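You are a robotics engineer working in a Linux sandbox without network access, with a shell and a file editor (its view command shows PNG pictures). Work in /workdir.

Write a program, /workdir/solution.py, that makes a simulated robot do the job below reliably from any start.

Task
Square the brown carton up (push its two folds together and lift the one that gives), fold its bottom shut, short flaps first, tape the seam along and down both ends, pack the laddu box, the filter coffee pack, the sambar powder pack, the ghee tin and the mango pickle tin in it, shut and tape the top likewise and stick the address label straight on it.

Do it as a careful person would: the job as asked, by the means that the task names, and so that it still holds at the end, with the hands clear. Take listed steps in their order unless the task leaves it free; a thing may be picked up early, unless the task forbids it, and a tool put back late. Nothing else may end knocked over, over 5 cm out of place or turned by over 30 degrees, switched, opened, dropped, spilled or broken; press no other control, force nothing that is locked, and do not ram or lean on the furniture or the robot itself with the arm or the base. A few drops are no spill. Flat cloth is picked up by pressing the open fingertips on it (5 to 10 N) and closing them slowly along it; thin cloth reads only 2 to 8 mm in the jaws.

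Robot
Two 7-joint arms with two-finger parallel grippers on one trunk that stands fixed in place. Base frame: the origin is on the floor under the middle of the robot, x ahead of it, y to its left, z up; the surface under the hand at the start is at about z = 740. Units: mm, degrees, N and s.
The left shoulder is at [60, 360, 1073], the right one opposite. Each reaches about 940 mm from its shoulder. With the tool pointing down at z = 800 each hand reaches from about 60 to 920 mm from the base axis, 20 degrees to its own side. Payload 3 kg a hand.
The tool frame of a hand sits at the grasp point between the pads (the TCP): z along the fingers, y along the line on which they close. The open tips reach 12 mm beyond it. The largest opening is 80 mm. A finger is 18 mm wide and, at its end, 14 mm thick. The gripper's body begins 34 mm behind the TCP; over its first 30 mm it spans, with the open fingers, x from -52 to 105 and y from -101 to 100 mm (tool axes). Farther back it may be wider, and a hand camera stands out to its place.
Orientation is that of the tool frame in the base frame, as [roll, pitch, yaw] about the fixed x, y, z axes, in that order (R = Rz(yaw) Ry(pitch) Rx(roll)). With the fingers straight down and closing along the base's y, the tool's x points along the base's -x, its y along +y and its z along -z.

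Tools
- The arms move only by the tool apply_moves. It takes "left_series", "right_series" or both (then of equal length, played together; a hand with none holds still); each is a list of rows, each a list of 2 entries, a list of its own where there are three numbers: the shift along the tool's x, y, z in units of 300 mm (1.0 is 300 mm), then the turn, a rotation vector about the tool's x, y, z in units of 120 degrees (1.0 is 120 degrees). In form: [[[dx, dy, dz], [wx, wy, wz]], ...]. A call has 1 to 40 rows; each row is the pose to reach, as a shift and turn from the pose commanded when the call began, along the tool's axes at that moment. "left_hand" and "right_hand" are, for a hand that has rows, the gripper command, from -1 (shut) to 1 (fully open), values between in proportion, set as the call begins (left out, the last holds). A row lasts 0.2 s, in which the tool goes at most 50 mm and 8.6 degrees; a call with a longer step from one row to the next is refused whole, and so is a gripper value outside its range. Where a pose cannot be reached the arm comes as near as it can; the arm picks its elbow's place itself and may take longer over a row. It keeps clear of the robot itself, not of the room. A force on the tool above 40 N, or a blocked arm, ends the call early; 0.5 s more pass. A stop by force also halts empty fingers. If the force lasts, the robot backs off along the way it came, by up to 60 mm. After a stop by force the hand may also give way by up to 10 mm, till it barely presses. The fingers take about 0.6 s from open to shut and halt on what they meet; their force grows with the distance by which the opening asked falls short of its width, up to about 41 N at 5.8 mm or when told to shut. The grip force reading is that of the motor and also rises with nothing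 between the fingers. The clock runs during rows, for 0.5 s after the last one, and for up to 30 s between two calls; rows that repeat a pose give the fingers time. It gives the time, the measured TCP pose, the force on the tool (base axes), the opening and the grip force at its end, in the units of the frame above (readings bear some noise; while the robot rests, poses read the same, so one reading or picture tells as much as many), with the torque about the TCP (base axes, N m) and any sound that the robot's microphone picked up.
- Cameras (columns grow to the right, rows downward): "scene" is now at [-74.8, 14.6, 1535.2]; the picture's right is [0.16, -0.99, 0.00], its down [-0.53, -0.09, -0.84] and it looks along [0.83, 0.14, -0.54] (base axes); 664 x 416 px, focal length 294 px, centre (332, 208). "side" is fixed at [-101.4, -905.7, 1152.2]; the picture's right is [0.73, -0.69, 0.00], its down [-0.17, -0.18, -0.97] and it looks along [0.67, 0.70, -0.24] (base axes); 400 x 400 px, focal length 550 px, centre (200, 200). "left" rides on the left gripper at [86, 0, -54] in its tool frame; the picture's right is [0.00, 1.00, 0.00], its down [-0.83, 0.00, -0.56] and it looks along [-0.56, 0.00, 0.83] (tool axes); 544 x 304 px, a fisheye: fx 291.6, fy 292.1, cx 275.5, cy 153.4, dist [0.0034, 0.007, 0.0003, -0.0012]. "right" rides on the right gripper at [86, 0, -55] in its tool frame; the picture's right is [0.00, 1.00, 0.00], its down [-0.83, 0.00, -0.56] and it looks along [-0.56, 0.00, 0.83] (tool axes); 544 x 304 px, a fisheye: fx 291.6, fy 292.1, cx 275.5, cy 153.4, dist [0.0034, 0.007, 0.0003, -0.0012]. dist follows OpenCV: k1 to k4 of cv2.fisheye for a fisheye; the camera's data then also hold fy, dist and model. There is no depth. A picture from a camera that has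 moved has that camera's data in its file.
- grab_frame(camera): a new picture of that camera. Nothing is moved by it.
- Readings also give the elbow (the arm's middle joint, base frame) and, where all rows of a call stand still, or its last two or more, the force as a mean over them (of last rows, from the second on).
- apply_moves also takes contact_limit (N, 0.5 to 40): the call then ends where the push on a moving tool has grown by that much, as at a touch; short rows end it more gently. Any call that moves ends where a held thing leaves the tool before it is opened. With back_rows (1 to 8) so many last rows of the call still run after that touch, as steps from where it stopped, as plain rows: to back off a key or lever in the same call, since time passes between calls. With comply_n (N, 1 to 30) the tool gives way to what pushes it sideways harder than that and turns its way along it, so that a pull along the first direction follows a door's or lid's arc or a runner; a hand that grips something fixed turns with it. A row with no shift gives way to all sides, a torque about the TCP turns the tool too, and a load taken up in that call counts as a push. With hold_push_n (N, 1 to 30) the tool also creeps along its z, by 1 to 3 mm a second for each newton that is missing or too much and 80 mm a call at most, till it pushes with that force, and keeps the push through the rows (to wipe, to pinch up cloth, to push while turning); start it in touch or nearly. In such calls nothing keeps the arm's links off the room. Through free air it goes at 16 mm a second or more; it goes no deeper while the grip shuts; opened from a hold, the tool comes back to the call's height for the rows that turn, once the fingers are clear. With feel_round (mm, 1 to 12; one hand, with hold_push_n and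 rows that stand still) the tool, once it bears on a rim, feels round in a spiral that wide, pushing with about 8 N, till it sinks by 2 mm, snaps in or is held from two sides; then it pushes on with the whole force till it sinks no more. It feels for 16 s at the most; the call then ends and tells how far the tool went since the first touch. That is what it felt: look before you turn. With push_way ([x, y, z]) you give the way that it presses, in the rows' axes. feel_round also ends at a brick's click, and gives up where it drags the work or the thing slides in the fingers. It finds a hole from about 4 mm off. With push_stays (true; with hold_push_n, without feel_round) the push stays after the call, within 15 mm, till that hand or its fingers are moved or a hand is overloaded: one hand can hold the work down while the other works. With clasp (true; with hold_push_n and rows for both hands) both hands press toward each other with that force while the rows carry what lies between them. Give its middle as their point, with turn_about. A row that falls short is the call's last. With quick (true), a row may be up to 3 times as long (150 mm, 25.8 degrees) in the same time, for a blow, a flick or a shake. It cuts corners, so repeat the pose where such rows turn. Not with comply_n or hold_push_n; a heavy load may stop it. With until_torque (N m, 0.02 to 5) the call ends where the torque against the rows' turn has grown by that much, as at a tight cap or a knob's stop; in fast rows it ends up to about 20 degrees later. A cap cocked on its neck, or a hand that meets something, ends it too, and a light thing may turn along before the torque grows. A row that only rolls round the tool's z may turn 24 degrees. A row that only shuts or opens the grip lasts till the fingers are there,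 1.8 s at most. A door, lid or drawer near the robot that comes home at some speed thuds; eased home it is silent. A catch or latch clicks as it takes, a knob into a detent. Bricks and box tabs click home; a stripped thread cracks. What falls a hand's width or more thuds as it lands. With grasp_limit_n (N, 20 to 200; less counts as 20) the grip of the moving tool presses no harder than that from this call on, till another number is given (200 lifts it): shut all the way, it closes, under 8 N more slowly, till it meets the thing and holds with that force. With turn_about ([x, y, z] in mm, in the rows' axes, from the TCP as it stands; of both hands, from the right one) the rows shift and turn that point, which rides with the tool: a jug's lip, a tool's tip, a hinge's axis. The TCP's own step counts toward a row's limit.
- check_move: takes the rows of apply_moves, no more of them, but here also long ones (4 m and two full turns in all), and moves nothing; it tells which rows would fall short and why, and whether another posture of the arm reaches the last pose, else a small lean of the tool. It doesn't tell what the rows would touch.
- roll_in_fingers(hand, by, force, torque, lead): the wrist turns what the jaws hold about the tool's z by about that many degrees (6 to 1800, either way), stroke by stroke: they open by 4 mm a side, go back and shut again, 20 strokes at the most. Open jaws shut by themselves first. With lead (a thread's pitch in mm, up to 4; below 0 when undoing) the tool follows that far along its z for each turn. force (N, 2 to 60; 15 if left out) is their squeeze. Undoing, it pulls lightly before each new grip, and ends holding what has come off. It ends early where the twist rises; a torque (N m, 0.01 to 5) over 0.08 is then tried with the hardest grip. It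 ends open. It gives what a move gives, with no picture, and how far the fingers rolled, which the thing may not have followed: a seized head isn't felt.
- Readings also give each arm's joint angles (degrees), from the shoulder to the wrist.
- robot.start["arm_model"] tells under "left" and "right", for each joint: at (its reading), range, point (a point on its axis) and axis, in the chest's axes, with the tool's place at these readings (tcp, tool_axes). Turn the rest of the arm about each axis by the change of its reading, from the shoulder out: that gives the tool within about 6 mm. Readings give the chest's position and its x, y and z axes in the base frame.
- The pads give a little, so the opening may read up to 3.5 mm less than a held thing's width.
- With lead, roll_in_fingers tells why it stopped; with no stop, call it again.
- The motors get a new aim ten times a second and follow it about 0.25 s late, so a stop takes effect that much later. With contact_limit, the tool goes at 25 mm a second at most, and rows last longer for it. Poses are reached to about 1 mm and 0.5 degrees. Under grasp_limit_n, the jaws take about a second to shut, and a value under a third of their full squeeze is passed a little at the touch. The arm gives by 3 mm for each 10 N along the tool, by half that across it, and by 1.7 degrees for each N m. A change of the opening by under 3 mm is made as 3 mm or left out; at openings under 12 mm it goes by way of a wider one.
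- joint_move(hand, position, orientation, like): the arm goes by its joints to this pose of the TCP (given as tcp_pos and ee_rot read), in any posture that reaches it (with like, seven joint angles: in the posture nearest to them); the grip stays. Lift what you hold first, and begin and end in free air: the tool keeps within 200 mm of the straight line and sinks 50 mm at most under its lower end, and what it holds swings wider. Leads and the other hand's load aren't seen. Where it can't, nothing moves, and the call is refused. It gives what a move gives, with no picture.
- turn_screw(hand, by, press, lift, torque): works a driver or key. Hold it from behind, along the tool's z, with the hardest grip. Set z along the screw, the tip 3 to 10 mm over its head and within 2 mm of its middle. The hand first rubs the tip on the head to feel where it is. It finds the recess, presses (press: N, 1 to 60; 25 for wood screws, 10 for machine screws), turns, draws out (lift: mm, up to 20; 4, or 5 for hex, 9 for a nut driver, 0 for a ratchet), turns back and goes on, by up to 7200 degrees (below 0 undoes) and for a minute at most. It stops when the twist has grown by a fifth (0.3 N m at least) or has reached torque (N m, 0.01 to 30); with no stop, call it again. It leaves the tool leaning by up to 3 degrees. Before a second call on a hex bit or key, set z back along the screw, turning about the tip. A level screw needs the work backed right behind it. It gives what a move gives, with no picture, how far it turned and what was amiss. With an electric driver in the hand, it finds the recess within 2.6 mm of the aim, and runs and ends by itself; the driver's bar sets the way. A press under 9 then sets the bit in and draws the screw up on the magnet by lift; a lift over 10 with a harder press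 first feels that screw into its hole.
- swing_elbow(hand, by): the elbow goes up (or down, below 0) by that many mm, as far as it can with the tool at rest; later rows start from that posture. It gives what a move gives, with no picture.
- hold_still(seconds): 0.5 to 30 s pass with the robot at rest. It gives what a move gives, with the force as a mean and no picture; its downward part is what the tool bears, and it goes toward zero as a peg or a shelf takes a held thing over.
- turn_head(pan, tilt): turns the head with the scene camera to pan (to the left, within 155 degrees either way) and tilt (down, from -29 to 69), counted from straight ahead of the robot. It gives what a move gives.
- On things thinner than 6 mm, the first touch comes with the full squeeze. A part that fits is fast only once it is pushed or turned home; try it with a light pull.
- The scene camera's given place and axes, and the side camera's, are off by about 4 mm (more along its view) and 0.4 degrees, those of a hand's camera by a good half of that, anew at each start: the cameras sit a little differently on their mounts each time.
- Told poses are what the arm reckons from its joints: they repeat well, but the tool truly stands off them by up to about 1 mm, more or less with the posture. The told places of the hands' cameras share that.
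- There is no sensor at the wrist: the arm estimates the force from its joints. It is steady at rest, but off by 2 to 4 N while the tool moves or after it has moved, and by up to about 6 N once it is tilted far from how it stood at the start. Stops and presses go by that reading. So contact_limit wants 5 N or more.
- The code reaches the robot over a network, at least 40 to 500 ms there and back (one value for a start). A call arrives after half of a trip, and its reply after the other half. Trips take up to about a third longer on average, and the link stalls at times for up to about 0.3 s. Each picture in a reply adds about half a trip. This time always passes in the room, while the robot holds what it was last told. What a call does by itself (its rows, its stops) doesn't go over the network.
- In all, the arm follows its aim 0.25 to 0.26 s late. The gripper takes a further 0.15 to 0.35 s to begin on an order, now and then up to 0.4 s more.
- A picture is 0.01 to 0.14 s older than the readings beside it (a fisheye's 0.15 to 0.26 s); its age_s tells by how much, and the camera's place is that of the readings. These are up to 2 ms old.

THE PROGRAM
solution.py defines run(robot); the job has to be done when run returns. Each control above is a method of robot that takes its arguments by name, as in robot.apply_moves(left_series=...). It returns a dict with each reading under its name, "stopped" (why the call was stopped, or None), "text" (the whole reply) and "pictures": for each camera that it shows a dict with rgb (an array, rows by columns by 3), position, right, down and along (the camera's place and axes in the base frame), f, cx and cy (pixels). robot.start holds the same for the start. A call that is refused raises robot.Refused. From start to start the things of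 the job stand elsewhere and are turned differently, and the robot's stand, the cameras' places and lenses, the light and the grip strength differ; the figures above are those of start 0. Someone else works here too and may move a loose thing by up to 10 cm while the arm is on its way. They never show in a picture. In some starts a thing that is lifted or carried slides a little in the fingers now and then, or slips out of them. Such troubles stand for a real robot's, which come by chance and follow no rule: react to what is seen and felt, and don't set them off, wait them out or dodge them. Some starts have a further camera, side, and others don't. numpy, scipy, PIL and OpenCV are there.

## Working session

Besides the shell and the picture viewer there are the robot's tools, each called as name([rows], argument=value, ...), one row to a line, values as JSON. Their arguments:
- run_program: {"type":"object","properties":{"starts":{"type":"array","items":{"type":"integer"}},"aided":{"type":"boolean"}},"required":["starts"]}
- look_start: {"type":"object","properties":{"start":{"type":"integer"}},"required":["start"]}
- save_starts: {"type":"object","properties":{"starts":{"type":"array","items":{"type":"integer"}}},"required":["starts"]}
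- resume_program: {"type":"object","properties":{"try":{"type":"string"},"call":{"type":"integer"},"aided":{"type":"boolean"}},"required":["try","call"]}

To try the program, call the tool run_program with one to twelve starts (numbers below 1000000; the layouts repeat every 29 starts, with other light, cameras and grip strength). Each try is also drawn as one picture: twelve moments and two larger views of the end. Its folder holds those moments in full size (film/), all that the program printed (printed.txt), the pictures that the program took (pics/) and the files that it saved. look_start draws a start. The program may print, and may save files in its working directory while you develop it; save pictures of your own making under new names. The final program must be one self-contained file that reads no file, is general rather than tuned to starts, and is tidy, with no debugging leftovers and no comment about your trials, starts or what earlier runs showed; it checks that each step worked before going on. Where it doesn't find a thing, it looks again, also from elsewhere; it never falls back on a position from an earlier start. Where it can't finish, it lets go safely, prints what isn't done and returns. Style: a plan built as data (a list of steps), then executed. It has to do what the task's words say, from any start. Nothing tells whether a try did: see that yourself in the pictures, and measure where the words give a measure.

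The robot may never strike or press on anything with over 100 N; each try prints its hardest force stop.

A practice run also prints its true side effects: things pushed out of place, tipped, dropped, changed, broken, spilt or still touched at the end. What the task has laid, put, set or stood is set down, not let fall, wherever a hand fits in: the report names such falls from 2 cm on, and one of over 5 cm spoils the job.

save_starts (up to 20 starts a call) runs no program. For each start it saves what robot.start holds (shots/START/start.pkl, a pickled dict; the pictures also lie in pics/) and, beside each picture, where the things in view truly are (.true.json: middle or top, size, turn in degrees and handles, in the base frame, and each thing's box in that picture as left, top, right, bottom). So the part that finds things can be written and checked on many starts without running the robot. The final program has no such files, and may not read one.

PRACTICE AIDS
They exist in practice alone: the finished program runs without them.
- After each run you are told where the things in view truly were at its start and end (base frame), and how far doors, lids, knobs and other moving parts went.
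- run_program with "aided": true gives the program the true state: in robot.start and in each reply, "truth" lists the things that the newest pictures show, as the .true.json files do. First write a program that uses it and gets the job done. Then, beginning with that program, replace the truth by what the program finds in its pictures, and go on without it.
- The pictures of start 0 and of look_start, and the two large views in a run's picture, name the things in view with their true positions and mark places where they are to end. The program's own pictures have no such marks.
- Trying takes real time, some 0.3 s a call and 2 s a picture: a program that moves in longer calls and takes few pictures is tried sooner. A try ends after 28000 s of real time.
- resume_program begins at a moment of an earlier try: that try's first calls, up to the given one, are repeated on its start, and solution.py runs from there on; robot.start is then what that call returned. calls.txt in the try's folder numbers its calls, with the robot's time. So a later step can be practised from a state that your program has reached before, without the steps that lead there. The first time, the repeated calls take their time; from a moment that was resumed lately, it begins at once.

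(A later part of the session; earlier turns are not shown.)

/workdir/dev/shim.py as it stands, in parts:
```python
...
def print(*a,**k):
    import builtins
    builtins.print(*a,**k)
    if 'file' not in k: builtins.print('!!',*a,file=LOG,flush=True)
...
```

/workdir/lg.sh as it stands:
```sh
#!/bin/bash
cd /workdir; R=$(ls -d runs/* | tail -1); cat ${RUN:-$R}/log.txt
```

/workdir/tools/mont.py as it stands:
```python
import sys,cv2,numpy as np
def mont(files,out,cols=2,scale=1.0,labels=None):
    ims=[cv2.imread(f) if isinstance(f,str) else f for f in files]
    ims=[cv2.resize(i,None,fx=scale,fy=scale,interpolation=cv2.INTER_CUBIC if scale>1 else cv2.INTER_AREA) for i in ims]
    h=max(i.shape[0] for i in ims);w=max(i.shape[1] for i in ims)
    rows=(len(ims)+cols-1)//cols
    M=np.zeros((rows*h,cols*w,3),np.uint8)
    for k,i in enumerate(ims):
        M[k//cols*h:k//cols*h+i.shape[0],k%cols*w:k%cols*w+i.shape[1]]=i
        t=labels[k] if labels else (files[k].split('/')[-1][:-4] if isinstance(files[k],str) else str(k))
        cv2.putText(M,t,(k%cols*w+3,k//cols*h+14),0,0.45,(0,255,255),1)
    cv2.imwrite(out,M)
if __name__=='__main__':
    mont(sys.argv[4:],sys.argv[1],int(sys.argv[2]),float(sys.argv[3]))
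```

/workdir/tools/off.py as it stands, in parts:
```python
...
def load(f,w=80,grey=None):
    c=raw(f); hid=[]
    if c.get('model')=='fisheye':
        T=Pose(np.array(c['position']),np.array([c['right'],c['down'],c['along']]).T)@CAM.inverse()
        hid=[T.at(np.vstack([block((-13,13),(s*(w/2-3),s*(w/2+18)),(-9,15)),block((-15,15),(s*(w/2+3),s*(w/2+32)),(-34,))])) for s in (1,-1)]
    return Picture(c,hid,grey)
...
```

```bash
cd /workdir && ./lg.sh | cut -c1-170 | head -100
```

```text
[256.2, -162.1, 1243.0] [45.0, 44.0, 0.7, 82.4, -99.9, 70.7, -117.8] [-23.0, -1.6, 10.4, 108.6, 0.2, 73.0, -12.7]
0 -30 15 -55 -5 left hand would fall short: row 3, 5, 6 (row 3: the arm would meet the other arm; short by 4.0 mm and 0.0 degrees; no clear posture reaches the last pose 
0 -30 15 -55 5 left hand would fall short: row 2, 3, 4, 5, 6 (row 2: the arm is stretched; short by 23.0 mm and 0.0 degrees; no clear posture reaches the last pose from h
0 -30 15 -20 -5 left hand would fall short: row 3, 5, 6 (row 3: the arm would meet the other arm; short by 4.0 mm and 0.0 degrees; no clear posture reaches the last pose 
0 -30 15 -90 0 left hand would fall short: row 3, 4, 5, 6 (row 3: the arm is stretched; short by 79.0 mm and 0.0 degrees; no clear posture reaches the last pose from here
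0 0 15 -55 -5 left hand would fall short: row 3, 4, 5, 6 (row 3: the arm is stretched; short by 70.0 mm and 0.0 degrees; no clear posture reaches the last pose from here;
0 0 15 -55 5 left hand would fall short: row 2, 3, 4, 5, 6 (row 2: the arm is stretched; short by 23.0 mm and 0.0 degrees; no clear posture reaches the last pose from her
0 0 15 -20 -5 left hand would fall short: row 3, 4, 5, 6 (row 3: the arm is stretched; short by 70.0 mm and 0.0 degrees; no clear posture reaches the last pose from here;
0 0 15 -90 0 left hand would fall short: row 3, 4, 5, 6 (row 3: the arm is stretched; short by 154.0 mm and 0.0 degrees; no clear posture reaches the last pose from here;
0 30 15 -55 -5 left hand would fall short: row 3, 4, 5, 6 (row 3: the arm is stretched; short by 124.0 mm and 0.0 degrees; no clear posture reaches the last pose from her
0 30 15 -55 5 left hand would fall short: row 2, 3, 4, 5, 6 (row 2: the arm is stretched; short by 23.0 mm and 0.0 degrees; no clear posture reaches the last pose from he
0 30 15 -20 -5 left hand would fall short: row 3, 4, 5, 6 (row 3: the arm is stretched; short by 124.0 mm and 0.0 degrees; no clear posture reaches the last pose from her
0 30 15 -90 0 left hand would fall short: row 3, 4, 5, 6 (row 3: the arm is stretched; short by 197.0 mm and 0.0 degrees; no clear posture reaches the last pose from here
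0 0 50 -55 -5 left hand would fall short: row 3, 6 (row 3: the arm is stretched; short by 25.0 mm and 0.0 degrees; no clear posture reaches the last pose from here; it do
0 0 50 -55 5 left hand would fall short: row 2, 3, 4, 5, 6 (row 2: the arm is stretched; short by 23.0 mm and 0.0 degrees; no clear posture reaches the last pose from her
0 0 50 -20 -5 left hand would fall short: row 3, 6 (row 3: the arm is stretched; short by 27.0 mm and 0.0 degrees; no clear posture reaches the last pose from here; it do
0 0 50 -90 0 left hand would fall short: row 3, 4, 6 (row 3: the arm is stretched; short by 116.0 mm and 0.0 degrees; no clear posture reaches the last pose from here; it
0 0 -20 -55 -5 left hand would fall short: row 3, 4, 5, 6 (row 3: the arm is stretched; short by 111.0 mm and 0.0 degrees; no clear posture reaches the last pose from her
0 0 -20 -55 5 left hand would fall short: row 2, 3, 4, 5, 6 (row 2: the arm is stretched; short by 23.0 mm and 0.0 degrees; no clear posture reaches the last pose from he
0 0 -20 -20 -5 left hand would fall short: row 3, 4, 5, 6 (row 3: the arm is stretched; short by 111.0 mm and 0.0 degrees; no clear posture reaches the last pose from her
0 0 -20 -90 0 left hand would fall short: row 3, 4, 5, 6 (row 3: the arm is stretched; short by 196.0 mm and 0.0 degrees; no clear posture reaches the last pose from here
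0 40 50 -55 -5 left hand would fall short: row 3, 4, 5, 6 (row 3: the arm is stretched; short by 112.0 mm and 0.0 degrees; no clear posture reaches the last pose from her
0 40 50 -55 5 left hand would fall short: row 2, 3, 4, 5, 6 (row 2: the arm is stretched; short by 23.0 mm and 0.0 degrees; no clear posture reaches the last pose from he
0 40 50 -20 -5 left hand would fall short: row 3, 4, 5, 6 (row 3: the arm is stretched; short by 112.0 mm and 0.0 degrees; no clear posture reaches the last pose from her
0 40 50 -90 0 left hand would fall short: row 3, 4, 5, 6 (row 3: the arm is stretched; short by 181.0 mm and 0.0 degrees; no clear posture reaches the last pose from here
0 40 -20 -55 -5 left hand would fall short: row 3, 4, 5, 6 (row 3: the arm is stretched; short by 170.0 mm and 0.0 degrees; no clear posture reaches the last pose from he
0 40 -20 -55 5 left hand would fall short: row 2, 3, 4, 5, 6 (row 2: the arm is stretched; short by 23.0 mm and 0.0 degrees; no clear posture reaches the last pose from h
0 40 -20 -20 -5 left hand would fall short: row 3, 4, 5, 6 (row 3: the arm is stretched; short by 169.0 mm and 0.0 degrees; no clear posture reaches the last pose from he
0 40 -20 -90 0 left hand would fall short: row 3, 4, 5, 6 (row 3: the arm is stretched; short by 238.0 mm and 0.0 degrees; no clear posture reaches the last pose from her
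[359.0, -266.1, 1166.0] [3.6, 66.6, 64.7, 86.0, -144.5, 99.9, -132.8] clock: 219.9
left_tcp_pos: [599.9, 479.9, 1150.2]
left_ee_rot: [179.9, -0.1, -180.0]
left_force: [0.3, 1.4, 1.5]
left_moment: [-0.34, -0.08, 0.1]
left_grip_width: 80.0
left_gripper_force: 0.0
left_joi
1 -30 15 -55 -5 left hand would fall short: row 4, 5, 6 (row 4: the arm would meet the other arm; short by 40.0 mm and 0.0 degrees; no clear posture reaches the last pose
1 -30 15 -55 5 left hand would fall short: row 2, 3, 4, 5, 6 (row 2: the arm is stretched; short by 23.0 mm and 0.0 degrees; no clear posture reaches the last pose from h
1 -30 15 -20 -5 left hand would fall short: row 4, 5, 6 (row 4: the arm would meet the other arm; short by 40.0 mm and 0.0 degrees; no clear posture reaches the last pose
1 -30 15 -90 0 left hand would fall short: row 3, 4, 5, 6 (row 3: the arm is stretched; short by 79.0 mm and 0.0 degrees; no clear posture reaches the last pose from here
1 0 15 -55 -5 left hand would fall short: row 3, 4, 5, 6 (row 3: the arm is stretched; short by 70.0 mm and 0.0 degrees; no clear posture reaches the last pose from here)
1 0 15 -55 5 left hand would fall short: row 2, 3, 4, 5, 6 (row 2: the arm is stretched; short by 23.0 mm and 0.0 degrees; no clear posture reaches the last pose from her
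1 0 15 -20 -5 left hand would fall short: row 3, 4, 5, 6 (row 3: the arm is stretched; short by 70.0 mm and 0.0 degrees; no clear posture reaches the last pose from here)
1 0 15 -90 0 left hand would fall short: row 3, 4, 5, 6 (row 3: the arm is stretched; short by 154.0 mm and 0.0 degrees; no clear posture reaches the last pose from here)
1 30 15 -55 -5 left hand would fall short: row 3, 4, 5, 6 (row 3: the arm is stretched; short by 124.0 mm and 0.0 degrees; no clear posture reaches the last pose from her
1 30 15 -55 5 left hand would fall short: row 2, 3, 4, 5, 6 (row 2: the arm is stretched; short by 23.0 mm and 0.0 degrees; no clear posture reaches the last pose from he
1 30 15 -20 -5 left hand would fall short: row 3, 4, 5, 6 (row 3: the arm is stretched; short by 124.0 mm and 0.0 degrees; no clear posture reaches the last pose from her
1 30 15 -90 0 left hand would fall short: row 3, 4, 5, 6 (row 3: the arm is stretched; short by 197.0 mm and 0.0 degrees; no clear posture reaches the last pose from here
1 0 50 -55 -5 left hand would fall short: row 3, 4, 5, 6 (row 3: the arm is stretched; short by 25.0 mm and 0.0 degrees; no clear posture reaches the last pose from here;
1 0 50 -55 5 left hand would fall short: row 2, 3, 4, 5, 6 (row 2: the arm is stretched; short by 23.0 mm and 0.0 degrees; no clear posture reaches the last pose from her
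1 0 50 -20 -5 left hand would fall short: row 3, 4, 5, 6 (row 3: the arm is stretched; short by 27.0 mm and 0.0 degrees; no clear posture reaches the last pose from here;
1 0 50 -90 0 left hand would fall short: row 3, 4, 5, 6 (row 3: the arm is stretched; short by 116.0 mm and 0.0 degrees; no clear posture reaches the last pose from here;
1 0 -20 -55 -5 left hand would fall short: row 3, 4, 5, 6 (row 3: the arm is stretched; short by 111.0 mm and 0.0 degrees; no clear posture reaches the last pose from her
1 0 -20 -55 5 left hand would fall short: row 2, 3, 4, 5, 6 (row 2: the arm is stretched; short by 23.0 mm and 0.0 degrees; no clear posture reaches the last pose from he
1 0 -20 -20 -5 left hand would fall short: row 3, 4, 5, 6 (row 3: the arm is stretched; short by 111.0 mm and 0.0 degrees; no clear posture reaches the last pose from her
1 0 -20 -90 0 left hand would fall short: row 3, 4, 5, 6 (row 3: the arm is stretched; short by 196.0 mm and 0.0 degrees; no clear posture reaches the last pose from here
1 40 50 -55 -5 left hand would fall short: row 3, 4, 5, 6 (row 3: the arm is stretched; short by 112.0 mm and 0.0 degrees; no clear posture reaches the last pose from her
1 40 50 -55 5 left hand would fall short: row 2, 3, 4, 5, 6 (row 2: the arm is stretched; short by 23.0 mm and 0.0 degrees; no clear posture reaches the last pose from he
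1 40 50 -20 -5 left hand would fall short: row 3, 4, 5, 6 (row 3: the arm is stretched; short by 112.0 mm and 0.0 degrees; no clear posture reaches the last pose from her
1 40 50 -90 0 left hand would fall short: row 3, 4, 5, 6 (row 3: the arm is stretched; short by 181.0 mm and 0.0 degrees; no clear posture reaches the last pose from here
1 40 -20 -55 -5 left hand would fall short: row 3, 4, 5, 6 (row 3: the arm is stretched; short by 170.0 mm and 0.0 degrees; no clear posture reaches the last pose from he
1 40 -20 -55 5 left hand would fall short: row 2, 3, 4, 5, 6 (row 2: the arm is stretched; short by 23.0 mm and 0.0 degrees; no clear posture reaches the last pose from h
1 40 -20 -20 -5 left hand would fall short: row 3, 4, 5, 6 (row 3: the arm is stretched; short by 169.0 mm and 0.0 degrees; no clear posture reaches the last pose from he
1 40 -20 -90 0 left hand would fall short: row 3, 4, 5, 6 (row 3: the arm is stretched; short by 238.0 mm and 0.0 degrees; no clear posture reaches the last pose from her
[377.1, -288.1, 1105.2] [-1.7, 81.4, 78.8, 87.4, -163.2, 106.0, -143.0] clock: 224.3
left_tcp_pos: [599.9, 479.8, 1150.2]
left_ee_rot: [179.9, -0.1, -180.0]
left_force: [0.9, 2.4, 1.7]
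left_moment: [-0.49, 0.0, 0.08]
left_grip_width: 80.0
left_gripper_force: 0.1
left_join
2 -30 15 -55 -5 left hand would fall short: row 5, 6 (row 5: the arm would meet the other arm; short by 75.0 mm and 0.0 degrees; no clear posture reaches the last pose fr
2 -30 15 -55 5 left hand would fall short: row 2, 3, 4, 5, 6 (row 2: the arm is stretched; short by 23.0 mm and 0.0 degrees; no clear posture reaches the last pose from h
2 -30 15 -20 -5 left hand would fall short: row 4, 5, 6 (row 4: the arm would meet the other arm; short by 33.0 mm and 0.0 degrees; no clear posture reaches the last pose
2 -30 15 -90 0 left hand would fall short: row 3, 4, 5, 6 (row 3: the arm is stretched; short by 79.0 mm and 0.0 degrees; no clear posture reaches the last pose from here
2 0 15 -55 -5 left hand would fall short: row 3, 4, 5, 6 (row 3: the arm is stretched; short by 70.0 mm and 0.0 degrees; no clear posture reaches the last pose from here)
2 0 15 -55 5 left hand would fall short: row 2, 3, 4, 5, 6 (row 2: the arm is stretched; short by 23.0 mm and 0.0 degrees; no clear posture reaches the last pose from her
2 0 15 -20 -5 left hand would fall short: row 3, 4, 5, 6 (row 3: the arm is stretched; short by 70.0 mm and 0.0 degrees; no clear posture reaches the last pose from here)
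2 0 15 -90 0 left hand would fall short: row 3, 4, 5, 6 (row 3: the arm is stretched; short by 154.0 mm and 0.0 degrees; no clear posture reaches the last pose from here)
2 30 15 -55 -5 left hand would fall short: row 3, 4, 5, 6 (row 3: the arm is stretched; short by 124.0 mm and 0.0 degrees; no clear posture reaches the last pose from her
2 30 15 -55 5 left hand would fall short: row 2, 3, 4, 5, 6 (row 2: the arm is stretched; short by 23.0 mm and 0.0 degrees; no clear posture reaches the last pose from he
2 30 15 -20 -5 left hand would fall short: row 3, 4, 5, 6 (row 3: the arm is stretched; short by 124.0 mm and 0.0 degrees; no clear posture reaches the last pose from her
2 30 15 -90 0 left hand would fall short: row 3, 4, 5, 6 (row 3: the arm is stretched; short by 197.0 mm and 0.0 degrees; no clear posture reaches the last pose from here
2 0 50 -55 -5 left hand would fall short: row 3, 5, 6 (row 3: the arm is stretched; short by 25.0 mm and 0.0 degrees; no clear posture reaches the last pose from here)
2 0 50 -55 5 left hand would fall short: row 2, 3, 4, 5, 6 (row 2: the arm is stretched; short by 23.0 mm and 0.0 degrees; no clear posture reaches the last pose from her
2 0 50 -20 -5 left hand would fall short: row 3, 5, 6 (row 3: the arm is stretched; short by 27.0 mm and 0.0 degrees; no clear posture reaches the last pose from here; it
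2 0 50 -90 0 left hand would fall short: row 3, 4, 5, 6 (row 3: the arm is stretched; short by 116.0 mm and 0.0 degrees; no clear posture reaches the last pose from here;
2 0 -20 -55 -5 left hand would fall short: row 3, 4, 5, 6 (row 3: the arm is stretched; short by 111.0 mm and 0.0 degrees; no clear posture reaches the last pose from her
2 0 -20 -55 5 left hand would fall short: row 2, 3, 4, 5, 6 (row 2: the arm is stretched; short by 23.0 mm and 0.0 degrees; no clear posture reaches the last pose from he
2 0 -20 -20 -5 left hand would fall short: row 3, 4, 5, 6 (row 3: the arm is stretched; short by 111.0 mm and 0.0 degrees; no clear posture reaches the last pose from her
2 0 -20 -90 0 left hand would fall short: row 3, 4, 5, 6 (row 3: the arm is stretched; short by 196.0 mm and 0.0 degrees; no clear posture reaches the last pose from here
2 40 50 -55 -5 left hand would fall short: row 3, 4, 5, 6 (row 3: the arm is stretched; short by 112.0 mm and 0.0 degrees; no clear posture reaches the last pose from her
2 40 50 -55 5 left hand would fall short: row 2, 3, 4, 5, 6 (row 2: the arm is stretched; short by 23.0 mm and 0.0 degrees; no clear posture reaches the last pose from he
2 40 50 -20 -5 left hand would fall short: row 3, 4, 5, 6 (row 3: the arm is stretched; short by 112.0 mm and 0.0 degrees; no clear posture reaches the last pose from her
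2 40 50 -90 0 left hand would fall short: row 3, 4, 5, 6 (row 3: the arm is stretched; short by 181.0 mm and 0.0 degrees; no clear posture reaches the last pose from here
2 40 -20 -55 -5 left hand would fall short: row 3, 4, 5, 6 (row 3: the arm is stretched; short by 170.0 mm and 0.0 degrees; no clear posture reaches the last pose from he
2 40 -20 -55 5 left hand would fall short: row 2, 3, 4, 5, 6 (row 2: the arm is stretched; short by 23.0 mm and 0.0 degrees; no clear posture reaches the last pose from h
2 40 -20 -20 -5 left hand would fall short: row 3, 4, 5, 6 (row 3: the arm is stretched; short by 169.0 mm and 0.0 degrees; no clear posture reaches the last pose from he
```

```bash
cd /workdir; for e in e7 e8 e9 e10; do echo "--- $e"; cat dev/$e.py; done | cut -c1-200; for r in runs/0[12]*; do echo $r $(grep -c 'G(K' $r/solution.py) $(ls $r/*.png | xargs -n1 basename | tr '\n' ' ' | cut -c1-120); done
```

```text
--- e7
def run(robot):
    b=Bot(robot); top=916.5; b.showq=True
    c=V(675,-113,0); yaw=-14; b.mem.update(c=c,yaw=yaw)
    H=lambda h: holder(c,top,yaw,h)
    p,R=b.cmd['left']
    b.move(left=[(p+V(-30,10,50),W(1,20,120,yaw)),(H(130)[0]+V(0,30,0),W(1,45,60,yaw)),H(110)],lg=80); b.showq=False
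    pressflat(b,c,top,yaw)
    u=rot(Z,10)@X; P=V(655,-530,769)+GU*u; R=frame(-Z,-u)@rot(Y,-10)
    b.move(right=(P+100*Z,R),rg=50); b.move(right=(P,R),mm=15); b.grip(right=0); b.pic('right')
    b.move(right=(P+200*Z,R),mm=20); b.showq=True
    n=rot(Z,yaw)@-Y; cc=V(c[0],c[1],top+4+12)
    b.move(right=[(V(680,-420,1080),rot(Z,-15)@rot(X,-50)@R),gun(cc+170*n+20*Z,n,85)],deg=6)
    snap(b,'b',('side','scene','left'))
--- e8
def run(robot):
    b=Bot(robot); top=916.5
    c=V(675,-113,0); yaw=-14
    H=lambda h: holder(c,top,yaw,h); z0=H(0)[0][2]
    for w in (24,14,6):
        b.grip(left=w,hold=1)
        b.move(left=H(b.pose('left')[0][2]-z0-10),mm=3)
    b.move(left=H(15),mm=3); b.move(left=H(-6),mm=3)
    u=rot(Z,10)@X; P=V(655,-530,769)+GU*u; R=frame(-Z,-u)@rot(Y,-10)
    b.move(right=(P+100*Z,R),rg=50); b.move(right=(P,R),mm=15); b.grip(right=0); b.pic('right')
    b.move(right=(P+200*Z,R),mm=20); b.showq=True
    n=rot(Z,yaw)@-Y; cc=V(c[0],c[1],top+4+12)
    b.move(right=[(V(680,-420,1080),rot(Z,-15)@rot(X,-50)@R),gun(cc+170*n+20*Z,n,85)],deg=6)
    snap(b,'b',('side','scene','left','right'))
--- e9
def run(robot):
    b=Bot(robot)
    square(b); b.pic('side')
    c=(TC('left wall')+TC('right wall'))/2; c[2]=819; yaw=T('')['yaw']+90; off=V(-38,0,0)
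    path(b,[cl(c+110*Z,30,45,-45,yaw,off),cl(c+60*Z,0,90,-30,yaw,off),cl(c,0,90,-25,yaw,off)],lg=30,rg=30,mm=25)
    path(b,[cl(c,0,90,5,yaw,off)],mm=4)
    c2=V(665,-120,900); y2=-14
    path(b,[cl(c+20*Z,0,90,5,yaw,off),cl(c2,0,90,5,0,off)],mm=15,deg=5)
    path(b,[cl(c2,0,r,5,y,off) for r,y in ((120,-5),(150,-10),(180,y2))],mm=15)
    c3=V(665,-120,740+125.5)
    path(b,[cl(c3+8*Z,0,180,5,y2,off)],mm=15)
    path(b,[cl(c3,0,180,5,y2,off)],mm=2)
    path(b,[cl(c3,0,180,-20,y2,off)],mm=5)
    path(b,[cl(c3+40*Z,0,180,-70,y2,off),cl(c3+200*Z,30,135,-80,y2,off)])
    b.pic('side'); b.pic('scene')
    c=(TC('left wall')+TC('right wall'))/2; yaw=T('')['yaw']+90; log(c,yaw)
    K=Box(c,yaw,916.5); b.mem['K']=(c,yaw,916.5)
    shut_flaps(b,K); getgun(b,K)
    snap(b,'c',('side','scene','left'))
--- e10
def run(robot):
    b=Bot(robot); K=Box(V(668,-115,0),-14,916.5)
    E=lambda s,a,o=0: Box(V(664.5,-119.5,0),-14,916.5)(endpinch(O,-1,s,a,o,r=64,side=-1))
    H=lambda h,x=0,l=50: K(touch(W(1,60,0),0,V(x,l,4+h),Z))
    b.move(left=H(65,10),mm=15); b.move(left=H(13,10),mm=4)
    b.grip(right=10); b.move(right=E(-1,72,50),mm=10)
    b.move(left=[H(0,5),H(-13,0,48)],mm=3)
    getgun(b,K)
    c=(TC('left wall')+TC('right wall'))/2; yaw=T('')['yaw']+90; log(c,yaw); K=Box(c,yaw,916.5); b.mem['K']=(c,yaw,916.5)
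    b.move(right=[G(K,-170,-45,85),G(K,-140,-45,85)],mm=15)
    b.move(right=G(K,-120,-45,85),mm=3)
    b.move(right=G(K,-120,0,85),mm=5)
    b.move(right=[G(K,-118,8,85),G(K,-112,12,85),G(K,-100,12,85)],mm=4,deg=3)
    b.move(right=[G(K,-60,12,85)],mm=6,deg=3)
    snap(b,'a',('side','scene'))
    b.move(left=H(20),mm=5)
    b.move(left=[H(60,0,90),H(100,0,300)],mm=20)
    snap(b,'b',('side','scene'))
    for l,p in ((-20,70),(20,55),(60,45),(85,45),(105,45)): b.move(right=G(K,l,9,p),mm=6,deg=3)
    snap(b,'c',('side','scene'))
runs/010_start19 0 a_left.png a_right.png a_side.png b_right.png b_scene.png b_side.png c_right.png c_scene.png c_side.png film.png g0.png
runs/011_start19 0 fail_left.png fail_right.png fail_scene.png fail_side.png film.png
runs/012_start19 0 a_scene.png a_side.png b_scene.png b_side.png film.png
runs/013_start19 0 a_scene.png a_side.png b_scene.png b_side.png film.png
runs/014_start19 0 film.png
runs/015_start19 0 a_scene.png a_side.png b_scene.png b_side.png c_scene.png c_side.png film.png
runs/016_start19 0 a_scene.png a_side.png b_scene.png b_side.png c_scene.png c_side.png film.png
runs/017_start19 0 a_scene.png a_side.png b_scene.png b_side.png c_scene.png c_side.png film.png
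runs/018_start19 0 a_right.png a_scene.png a_side.png b_right.png film.png
runs/019_start19 0 a_side.png b45_side.png b89_side.png c_right.png film.png
runs/020_start19 0 a_scene.png a_side.png b_right.png c_scene.png c_side.png film.png
runs/021_start19 0 a_scene.png a_side.png b_right.png b_side.png film.png
runs/022_start19 0 a_scene.png a_side.png b_scene.png b_side.png film.png
runs/023_start19 0 fail_left.png fail_right.png fail_scene.png fail_side.png film.png
runs/024_start19 0 a_right.png b_left.png b_scene.png b_side.png film.png
runs/025_start19 0 b_left.png b_scene.png b_side.png film.png
runs/026_start19 0 b_left.png b_right.png b_scene.png b_side.png film.png
runs/027_start19 2 a_scene.png a_side.png b_left.png b_scene.png b_side.png fail_left.png fail_right.png fail_scene.png fail_side.png film.
runs/028_start19 9 a_left.png a_scene.png a_side.png b_scene.png b_side.png c_scene.png c_side.png film.png
runs/029_start19 8 a_scene.png a_side.png b_scene.png b_side.png c_scene.png c_side.png film.png
```

```bash
cd /workdir && for r in runs/03[0-5]*; do echo "== $r $(ls $r/*.png | xargs -n1 basename | tr '\n' ' ' | cut -c1-120)"; done; for r in runs/030* runs/031*; do echo "== $r"; awk '/^def run/,0' $r/solution.py | cut -c1-160 | head -20; cut -c1-150 $r/log.txt | head -24; done; grep -n "def G" -A4 dev/*.py | head -12
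```

```text
== runs/030_start19 a_left.png a_scene.png a_side.png b_left.png b_scene.png b_side.png c_left.png c_scene.png c_side.png film.png 
== runs/031_start19 a_left.png a_scene.png a_side.png b_left.png b_scene.png b_side.png c_left.png c_scene.png c_side.png film.png 
== runs/032_start19 a_scene.png a_side.png b_scene.png b_side.png fail_left.png fail_right.png fail_scene.png fail_side.png film.png 
== runs/033_start19 a_scene.png a_side.png c_left.png c_scene.png c_side.png film.png 
== runs/034_start19 fail_left.png fail_right.png fail_scene.png fail_side.png film.png 
== runs/035_start19 a_left.png a_right.png b_left.png b_right.png b_side.png c_left.png c_side.png d_left.png d_side.png e_left.png e_right.
== runs/030_start19
def run(robot):
    b=Bot(robot); K=Box(V(666,-114,0),-13,916.5)
    b.move(right=[G(K,112,8,45),G(K,120,4,45),G(K,123,-4,45)],mm=4)
    b.move(right=G(K,122,-25,45),mm=4)
    b.move(right=G(K,122,-50,45),mm=4)
    b.move(left=look_pose(K((V(120,330,-20),DOWN))[0],K((V(0,114,-30),DOWN))[0],-Z) if 0 else b.cmd['left'])
    snap(b,'a',('side','scene','left'))
    for p in (55,65,75,85): b.move(right=G(K,122,-50,p),deg=2)
    snap(b,'b',('side','scene','left'))
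    b.move(right=G(K,150,-50,85),mm=5)
    b.move(right=G(K,160,40,85),mm=10)
    snap(b,'c',('side','scene','left'))
resumed /workdir/runs/029_start19/states.pkl 70
#71  R[718,98,1073] e[1,-7,9]/3 F[-11,-21,17] | C[591, -95, 867] y-103 t90 bbf=90 fbf=90 ftf=3 lbf=90 lw=89 rbf=90 
#72  R[718,101,1069] e[2,-3,26]/4 q[32,41,20,82,-108,73,-109] | C[591, -96, 866] y-103 t90 bbf=90 fbf=90 ftf=3 lbf=90 lw=89 rbf=90 stopped in row 6 (r
#73  R[719,104,1066] e[3,0,48]/5 F[-4,-1,4] q[33,42,18,81,-109,74,-108] | C[591, -96, 866] y-103 t90 bbf=90 fbf=90 ftf=3 lbf=90 lw=89 rbf=90 stopped i
#74  L[736,195,1025] e[4,15,-10]/1 | C[591, -96, 866] y-103 t90 bbf=90 fbf=90 ftf=3 lbf=90 lw=89 rbf=90 
#77 snap a
#78  R[710,78,1051] e[0,2,18]/5 F[-2,3,36] q[31,38,19,88,-107,73,-97] | C[591, -96, 866] y-103 t90 bbf=90 fbf=90 lbf=90 lw=89 rbf=90 
    ['heard: rip']
#79  R[702,50,1060] e[-1,3,16]/6 F[-3,4,31] q[28,33,19,95,-108,69,-86] | C[591, -96, 866] y-103 t90 bbf=90 fbf=90 lbf=90 lw=89 rbf=90 
    ['heard: rip']
#80  R[697,26,1071] e[1,9,22]/10 F[-2,-1,3] q[26,28,18,101,-109,67,-78] | C[593, -97, 866] y-103 t90 bbf=90 fbf=90 lbf=90 lw=89 rbf=90 stopped in row 
    ['heard: rip']
#81  R[694,10,1080] e[5,24,32]/17 F[-1,-1,5] q[25,25,18,104,-110,65,-74] | C[593, -97, 866] y-103 t90 bbf=90 fbf=90 lbf=90 lw=89 rbf=90 stopped in row
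    ['heard: rip']
#84 snap b
#85  R[697,12,1084] e[1,-2,36]/17 F[-3,-2,6] q[26,25,17,103,-110,66,-74] | C[592, -96, 866] y-103 t90 bbf=90 fbf=90 lbf=90 lw=89 rbf=90 stopped in row
#86  R[697,20,1135] e[-1,-3,-3]/4 F[-2,0,-7] | C[592, -96, 866] y-103 t90 bbf=90 fbf=90 lbf=90 lw=89 rbf=90 
    ['heard: rip']
#89 snap c
== runs/031_start19
def run(robot):
    b=Bot(robot); K=Box(V(666,-114,0),-13,916.5)
    b.move(left=[K(touch(W(1,60,0),0,V(-50,440,100),Z)),K(touch(W(1,60,0),0,V(-90,440,-20),Z))])
    b.move(right=[G(K,114,11,45),G(K,122,8,45),G(K,125,0,45)],mm=4)
    b.move(right=G(K,122,-25,45),mm=4)
    b.move(right=G(K,120,-50,45),mm=4)
    snap(b,'a',('side','scene','left'))
    for p in (55,65,75,85): b.move(right=G(K,122,-50,p),deg=2)
    snap(b,'b',('side','scene','left'))
    b.move(right=G(K,150,-50,85),mm=5)
    b.move(right=G(K,160,40,85),mm=10)
    snap(b,'c',('side','scene','left'))
resumed /workdir/runs/029_start19/states.pkl 70
#71  L[677,337,911] | C[591, -96, 866] y-103 t90 bbf=90 fbf=90 lbf=90 lw=89 rbf=90 
#72  R[716,107,1071] e[-1,0,6]/2 F[0,-1,8] | C[592, -91, 871] y-103 t90 bbf=90 fbf=90 lbf=90 lw=89 rbf=90 
#73  R[716,104,1040] F[-2,0,-7] | C[590, -100, 866] y-103 t90 bbf=90 fbf=90 lbf=90 lw=89 rbf=90 
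#74  R[715,103,1015] F[-2,1,-6] | C[590, -100, 866] y-103 t90 bbf=90 fbf=90 lbf=90 lw=89 rbf=90 
#77 snap a
#78  R[710,77,1030] F[-2,-1,-6] | C[590, -100, 866] y-103 t90 bbf=90 fbf=90 ftf=1 lbf=90 lw=89 rbf=90 
#79  R[703,48,1040] F[-2,1,-6] | C[588, -109, 866] y-102 t90 bbf=90 fbf=90 ftf=1 lbf=90 lw=89 rbf=90 
#80  R[696,18,1046] F[-1,1,-4] | C[584, -123, 866] y-102 t90 bbf=90 fbf=90 lbf=90 lw=89 rbf=90 
#81  R[689,-12,1046] F[-1,1,-3] | C[580, -142, 866] y-102 t90 bbf=90 fbf=90 lbf=90 lw=89 rbf=90 
#84 snap b
#85  R[695,16,1045] F[-3,0,-6] | C[580, -142, 866] y-102 t90 bbf=90 fbf=90 lbf=90 lw=89 rbf=90 
    ['heard: snap']
#86  R[698,25,1135] F[-3,0,-6] | C[580, -142, 866] y-102 t90 bbf=90 fbf=90 lbf=90 lw=89 rbf=90 
#89 snap c
dev/f2.py:35:def G(K,l,h,pitch,x=0): return K(gun(V(x,l,h),-Y,pitch))
```

```bash
cd /workdir && python3 tools/mont.py v/a.png 3 0.9 runs/031_start19/{a,b,c}_left.png runs/031_start19/{a,b,c}_side.png runs/033_start19/{c_left,a_side,c_side}.png; cut -c1-150 runs/033_start19/log.txt | head -30; cut -c1-150 runs/029_start19/log.txt | tail -30
```

```text
resumed /workdir/runs/029_start19/states.pkl 70
#71  L[599,481,1150] w0.0 q[-57,-2,44,109,2,73,-14] | C[591, -96, 866] y-103 t90 bbf=90 fbf=90 lbf=90 lw=89 rbf=90 
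#72  R[728,160,1013] F[-3,2,-5] q[40,59,17,60,-108,78,-129] | C[591, -96, 866] y-103 t90 bbf=90 fbf=90 lbf=90 lw=89 rbf=90 
#73  L[651,51,1260] F[-2,2,2] q[-10,29,56,64,-25,94,-15] | C[591, -96, 866] y-103 t90 bbf=90 fbf=90 lbf=90 lw=89 rbf=90 
[283.0, -140.9, 1168.0] [262.0, 324.1, 1326.9]
#74  L[670,-99,950] q[7,54,47,71,-41,66,0] | C[591, -96, 866] y-103 t90 bbf=90 fbf=90 lbf=90 lw=89 rbf=90 
[283.0, -140.9, 1168.0] [339.0, 265.0, 1214.0]
#75  L[671,-100,931] e[1,0,9]/0 F[0,3,15] q[7,55,46,72,-41,64,0] | C[593, -97, 866] y-103 t90 bbf=90 fbf=90 lbf=90 lw=89 rbf=90 
#76  R[724,148,1013] e[-1,2,0]/1 F[-1,6,-6] q[39,56,17,65,-108,78,-126] | C[592, -97, 866] y-103 t90 bbf=90 fbf=90 lbf=90 lw=89 rbf=90 
    ['heard: rip']
#78 snap a
#79  R[724,148,992] e[-2,2,1]/1 F[-1,3,-7] q[38,58,19,64,-110,79,-125] | C[592, -97, 866] y-103 t90 bbf=90 fbf=90 lbf=90 lw=89 rbf=90 
    ['heard: rip']
#80  R[725,148,966] e[-1,2,0]/1 F[0,4,-6] q[39,61,18,63,-110,79,-123] | C[592, -97, 866] y-103 t90 bbf=90 fbf=90 lbf=90 lw=89 rbf=90 
    ['heard: rip']
[289.1, -144.0, 1160.0] [341.9, 263.9, 1207.0]
#81  R[729,160,966] F[-1,-1,-6] q[40,64,18,57,-110,79,-127] | C[592, -97, 866] y-103 t90 bbf=90 fbf=90 lbf=90 lw=89 rbf=90 
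#82  L[599,480,1281] q[-57,-3,41,91,6,88,-70] | C[591, -96, 866] y-103 t90 bbf=90 fbf=90 ftf=2 lbf=90 lw=89 
#83  R[722,134,1000] F[0,2,-5] q[36,53,19,71,-109,76,-110] | C[591, -96, 866] y-103 t90 bbf=90 fbf=90 lbf=90 lw=89 rbf=90 
#84  R[716,105,1025] F[-2,0,-6] q[32,44,20,82,-108,72,-93] | C[591, -96, 866] y-103 t90 bbf=90 fbf=90 lbf=90 lw=89 rbf=90 
#85  R[709,76,1039] F[-2,0,-6] q[28,37,21,90,-109,68,-77] | C[591, -96, 866] y-103 t90 bbf=90 fbf=90 lbf=90 lw=89 rbf=90 
#86  R[702,44,1040] F[-2,1,-6] q[24,32,21,99,-111,64,-58] | C[591, -96, 866] y-103 t90 bbf=90 fbf=90 lbf=90 lw=89 rbf=90 
#87  R[706,64,1040] F[-3,0,-6] q[26,34,21,94,-111,65,-60] | C[591, -96, 866] y-103 t90 bbf=90 fbf=90 lbf=90 lw=89 rbf=90 
#88  R[710,84,1040] F[-2,-1,-7] q[27,37,21,90,-110,66,-62] | C[591, -96, 866] y-103 t90 bbf=90 fbf=90 lbf=90 lw=89 rbf=90 
    ['heard: snap']
#89  R[711,84,1245] F[-2,1,-6] q[26,26,23,82,-97,62,-82] | C[591, -96, 866] y-103 t90 bbf=90 fbf=90 lbf=90 lw=89 rbf=90 
#90  R[617,-326,1246] F[-2,-2,-6] q[0,-21,2,132,-124,19,-56] | C[591, -96, 866] y-103 t90 bbf=90 fbf=90 lbf=90 rbf=90 rw=89 
#91  L[718,114,910] q[-30,59,52,88,20,57,-109] | C[591, -96, 866] y-103 t90 bbf=90 fbf=90 ftf=2 lbf=90 lw=89 
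#94 snap c
#46  R[626,-217,936] F[-5,4,2] w9.1 | C[594, -96, 866] y-103 t90 bbf=56 fbf=70 lbf=89 lw=89 rbf=88 
#47  R[613,-265,937] F[-4,4,-1] | C[594, -96, 866] y-103 t90 bbf=56 fbf=70 lbf=89 lw=89 rbf=88 
#48  L[684,-64,934] e[3,2,11]/1 F[1,2,22] | C[590, -96, 866] y-103 t90 bbf=88 fbf=90 lbf=90 lw=89 rbf=90 
#49  R[713,-519,871] w49.7 | C[590, -96, 866] y-103 t90 bbf=90 fbf=90 lbf=90 lw=89 rbf=90 
#50  R[712,-520,770] | C[590, -96, 866] y-103 t90 bbf=90 fbf=90 lbf=90 lw=89 rbf=90 
#51  R[712,-519,769] F[0,0,4] w22.0 | C[590, -96, 866] y-103 t90 bbf=90 fbf=90 lbf=90 lw=89 rbf=90 
#53  R[712,-520,969] F[-1,0,-4] | C[590, -96, 866] y-103 t90 bbf=90 fbf=90 lbf=90 lw=89 rbf=90 
#54  R[622,-298,1134] F[-2,1,-7] | C[590, -96, 866] y-103 t90 bbf=90 fbf=90 lbf=90 lw=89 rbf=90 
[ 664.5 -115.   866. ] -13.0
#55  R[628,-270,1053] F[-1,0,-5] | C[590, -96, 866] y-103 t90 bbf=90 fbf=90 lbf=90 lw=89 rbf=90 
#56  R[633,-252,1053] F[-3,-3,-7] | C[590, -96, 866] y-103 t90 bbf=90 fbf=90 lbf=90 lw=89 rbf=90 
#57  R[632,-251,1098] F[-3,-1,-6] | C[590, -96, 866] y-103 t90 bbf=90 fbf=90 lbf=90 lw=89 rbf=90 
#58  R[638,-230,1110] F[-1,0,-6] | C[590, -96, 866] y-103 t90 bbf=90 fbf=90 lbf=90 lw=89 rbf=90 
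#59  R[646,-192,1110] F[-3,0,-6] | C[590, -96, 866] y-103 t90 bbf=90 fbf=90 lbf=90 lw=89 rbf=90 
#61 snap a
#62  L[676,-63,955] | C[590, -96, 866] y-103 t90 bbf=89 fbf=89 lbf=90 lw=89 rbf=90 
    ['heard: rip']
#63  L[732,181,1036] | C[590, -96, 866] y-103 t90 bbf=89 fbf=89 lbf=90 lw=89 rbf=90 
#65 snap b
#66  R[666,-106,1108] e[-1,0,2]/1 F[-1,-1,3] | C[591, -96, 866] y-103 t90 bbf=90 fbf=90 lbf=90 lw=89 rbf=90 
    ['heard: rip, rip']
#67  R[685,-24,1093] F[-3,-2,4] | C[591, -96, 866] y-103 t90 bbf=90 fbf=90 lbf=90 lw=89 rbf=90 
    ['heard: rip, rip']
#68  R[700,43,1077] | C[591, -96, 866] y-103 t90 bbf=90 fbf=90 lbf=90 lw=89 rbf=90 
    ['heard: rip, rip, rip']
#69  R[706,67,1078] | C[591, -96, 866] y-103 t90 bbf=90 fbf=90 lbf=90 lw=89 rbf=90 
    ['heard: rip']
#70  R[711,85,1077] F[-4,-4,-1] | C[591, -96, 866] y-103 t90 bbf=90 fbf=90 lbf=90 lw=89 rbf=90 
    ['heard: rip']
#72 snap c
```

View /workdir/v/a.png

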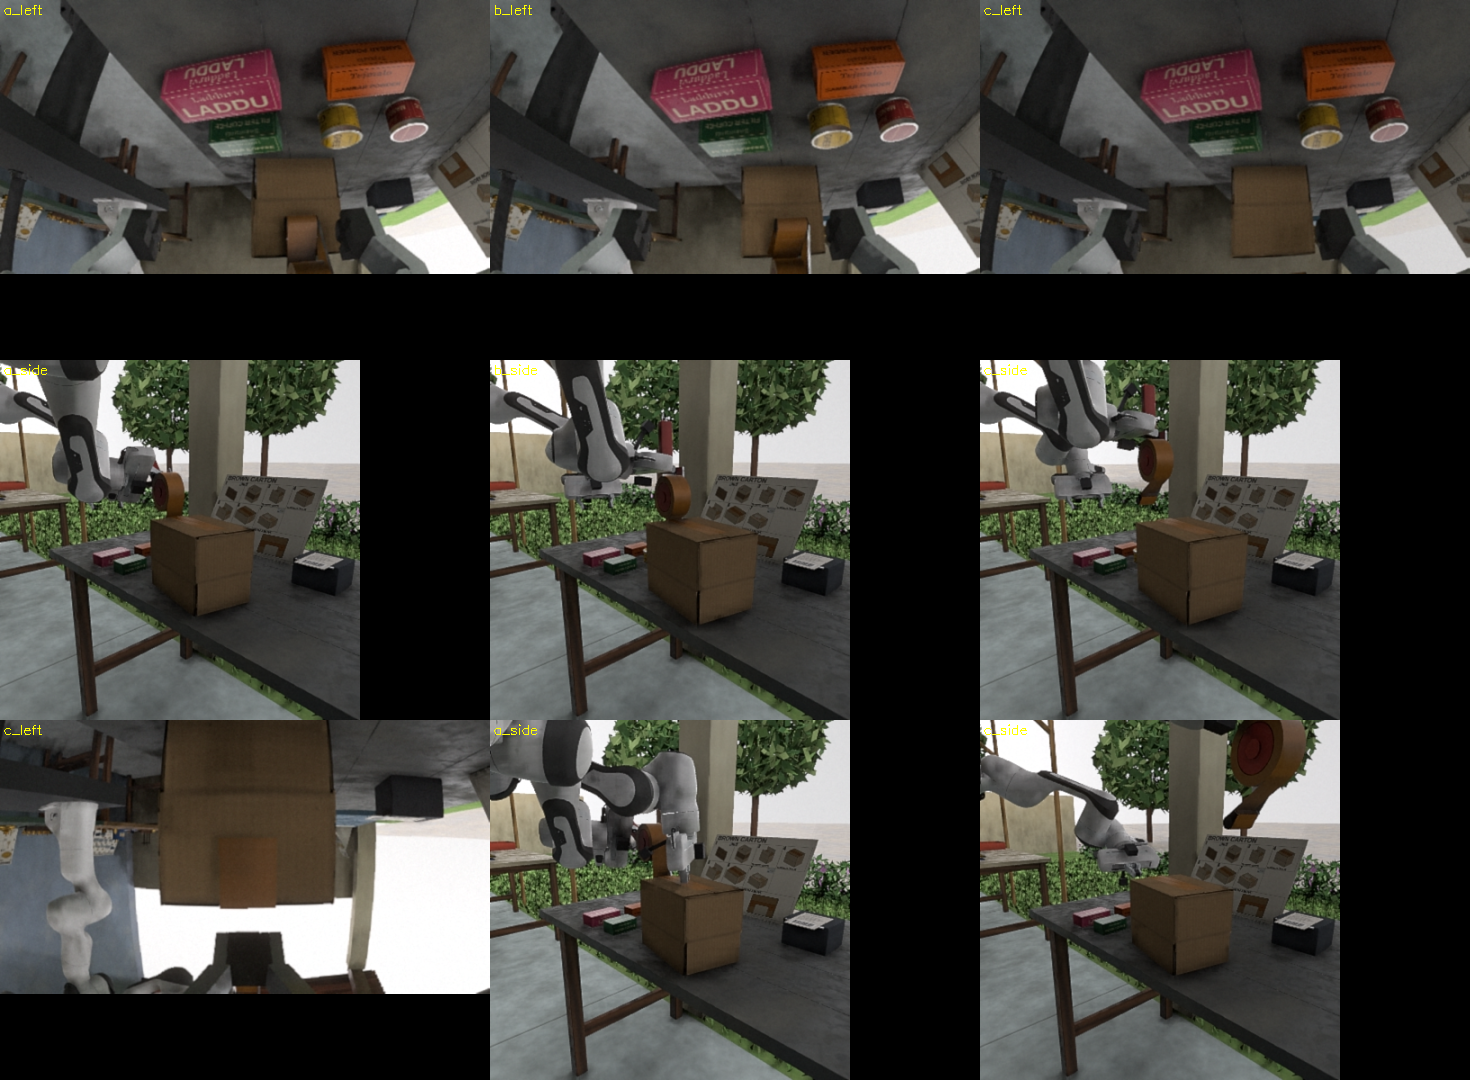

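```bash
cd /workdir && grep -n "class Arm" -A42 dev/base.py | cut -c1-190; python3 - <<'E'
import pickle,numpy as np
st=pickle.load(open('/workdir/shots/19/start.pkl','rb')); m=st['arm_model']['left']
print(m if not isinstance(m,dict) else {k:(v if k!='joints' else [(j['at'],j['range'],j['point']) for j in v]) for k,v in m.items()})
E
```

```text
91:class Arm:
92-    def __init__(s,start,h):
93-        m=start['arm_model'][h]; C=np.array(start['chest axes']).T; c=np.array(start['chest position'])
94-        s.at=np.array(m['at']); s.lim=np.array(m['range']); s.pt=np.array(m['point'])@C.T+c; s.ax=np.array(m['axis'])@C.T
95-        s.ax/=np.linalg.norm(s.ax,axis=1)[:,None]; s.tcp=C@m['tcp']+c; s.R=Rot.from_matrix(C@np.array(m['tool_axes']).T).as_matrix()
96-    def fk(s,q):
97-        Rs=Rot.from_rotvec(s.ax*np.radians(q-s.at)[:,None]).as_matrix(); R=np.eye(3); t=np.zeros(3); P=[];A=[]
98-        for i in range(7):
99-            P.append(R@s.pt[i]+t); A.append(R@s.ax[i]); t=t+R@(s.pt[i]-Rs[i]@s.pt[i]); R=R@Rs[i]
100-        return R@s.tcp+t,R@s.R,np.array(P),np.array(A)
101-    def ik(s,pose,q,n=40):
102-        q=np.array(q,float); mid=s.lim.mean(1); mid[[1,3,5]]=10,100,75
103-        for k in range(n):
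104-            p,R,P,A=s.fk(q); e=np.r_[(pose[0]-p)/300,Rot.from_matrix(pose[1]@R.T).as_rotvec()]
105-            if k>3 and np.linalg.norm(e)<1e-3: break
106-            J=np.vstack([np.cross(A,p-P).T/300,A.T]); Ji=J.T@np.linalg.inv(J@J.T+1e-3*np.eye(6))
107-            pull=-np.radians(q-mid)*V(.3,0,1,0,.2,.2,.05)*(0.3 if k<n-10 else 0)
108-            d=Ji@e+(np.eye(7)-Ji@J)@pull; d*=min(1,.3/max(1e-9,np.abs(d).max()))
109-            q=np.clip(q+np.degrees(d),s.lim[:,0],s.lim[:,1])
110-            q[3]=max(q[3],27)
111-        p,R,_,_=s.fk(q)
112-        return q,np.linalg.norm(p-pose[0])+3*ang(R,pose[1])
113-def project(c,P):
114-    d=np.atleast_2d(P)-np.array(c['position']); x=d@np.array(c['right']); y=d@np.array(c['down']); z=d@np.array(c['along'])
115-    if c.get('model')=='fisheye':
116-        r=np.hypot(x,y)+1e-9; t=np.arctan2(r,z); k=c['dist']; td=t*(1+k[0]*t**2+k[1]*t**4+k[2]*t**6+k[3]*t**8)
117-        return np.c_[c['cx']+c['f']*td*x/r,c['cy']+c['fy']*td*y/r]
118-    return np.c_[c['cx']+c['f']*x/z,c['cy']+c['f']*y/z]
119-def rays(c,uv):
120-    uv=np.atleast_2d(np.asarray(uv,float)); x=(uv[:,0]-c['cx'])/c['f']; y=(uv[:,1]-c['cy'])/c.get('fy',c['f']); z=np.ones(len(x))
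121-    if c.get('model')=='fisheye':
122-        td=np.hypot(x,y)+1e-9; t=td.copy(); k=c['dist']
123-        for _ in range(5): t=td/(1+k[0]*t**2+k[1]*t**4+k[2]*t**6+k[3]*t**8)
124-        x,y,z=np.sin(t)*x/td,np.sin(t)*y/td,np.cos(t)
125-    d=np.c_[x,y,z]@np.array([c['right'],c['down'],c['along']]); return d/np.linalg.norm(d,axis=1)[:,None]
126-def on_plane(c,uv,o,n=Z):
127-    d=rays(c,uv); p=np.array(c['position']); o=Z*o if np.isscalar(o) else o
128-    return p+d*(((o-p)@n)/(d@n))[:,None]
129-TR={}
130-def snap(b,name,cams=('scene','side','left','right')):
131-    for c in cams: b.pic(c,f'{name}_{c}')
132-    log(f'#{b.n} snap',name)
133-
{'at': [6.1, -13.95, 6.09, 144.51, 1.94, 49.4, 10.72], 'range': [[-164.0, 164.0], [-99.0, 99.0], [-164.0, 164.0], [6.0, 174.0], [-164.0, 164.0], [-33.0, 179.0], [-209.0, 119.0]], 'point': [[60.0, 360.0, 0.0], [60.0, 360.0, 0.0], [-15.8, 368.1, 306.7], [62.5, 350.9, 326.5], [401.0, 283.8, 139.0], [401.0, 283.8, 139.0], [487.5, 267.4, 32.0]], 'axis': [[0.0, 0.0, -1.0], [0.1063, 0.9943, 0.0], [0.2398, -0.0256, -0.9705], [0.2081, 0.9778, 0.0256], [-0.7457, 0.1416, 0.651], [0.1865, 0.9825, -0.0001], [0.0004, 0.0, 1.0]], 'slides': [False, False, False, False, False, False, False], 'tcp': [487.4, 267.4, -68.0], 'tool_axes': [[-1.0, 0.0006, 0.0004], [0.0006, 1.0, 0.0], [-0.0004, 0.0, -1.0]]}
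```

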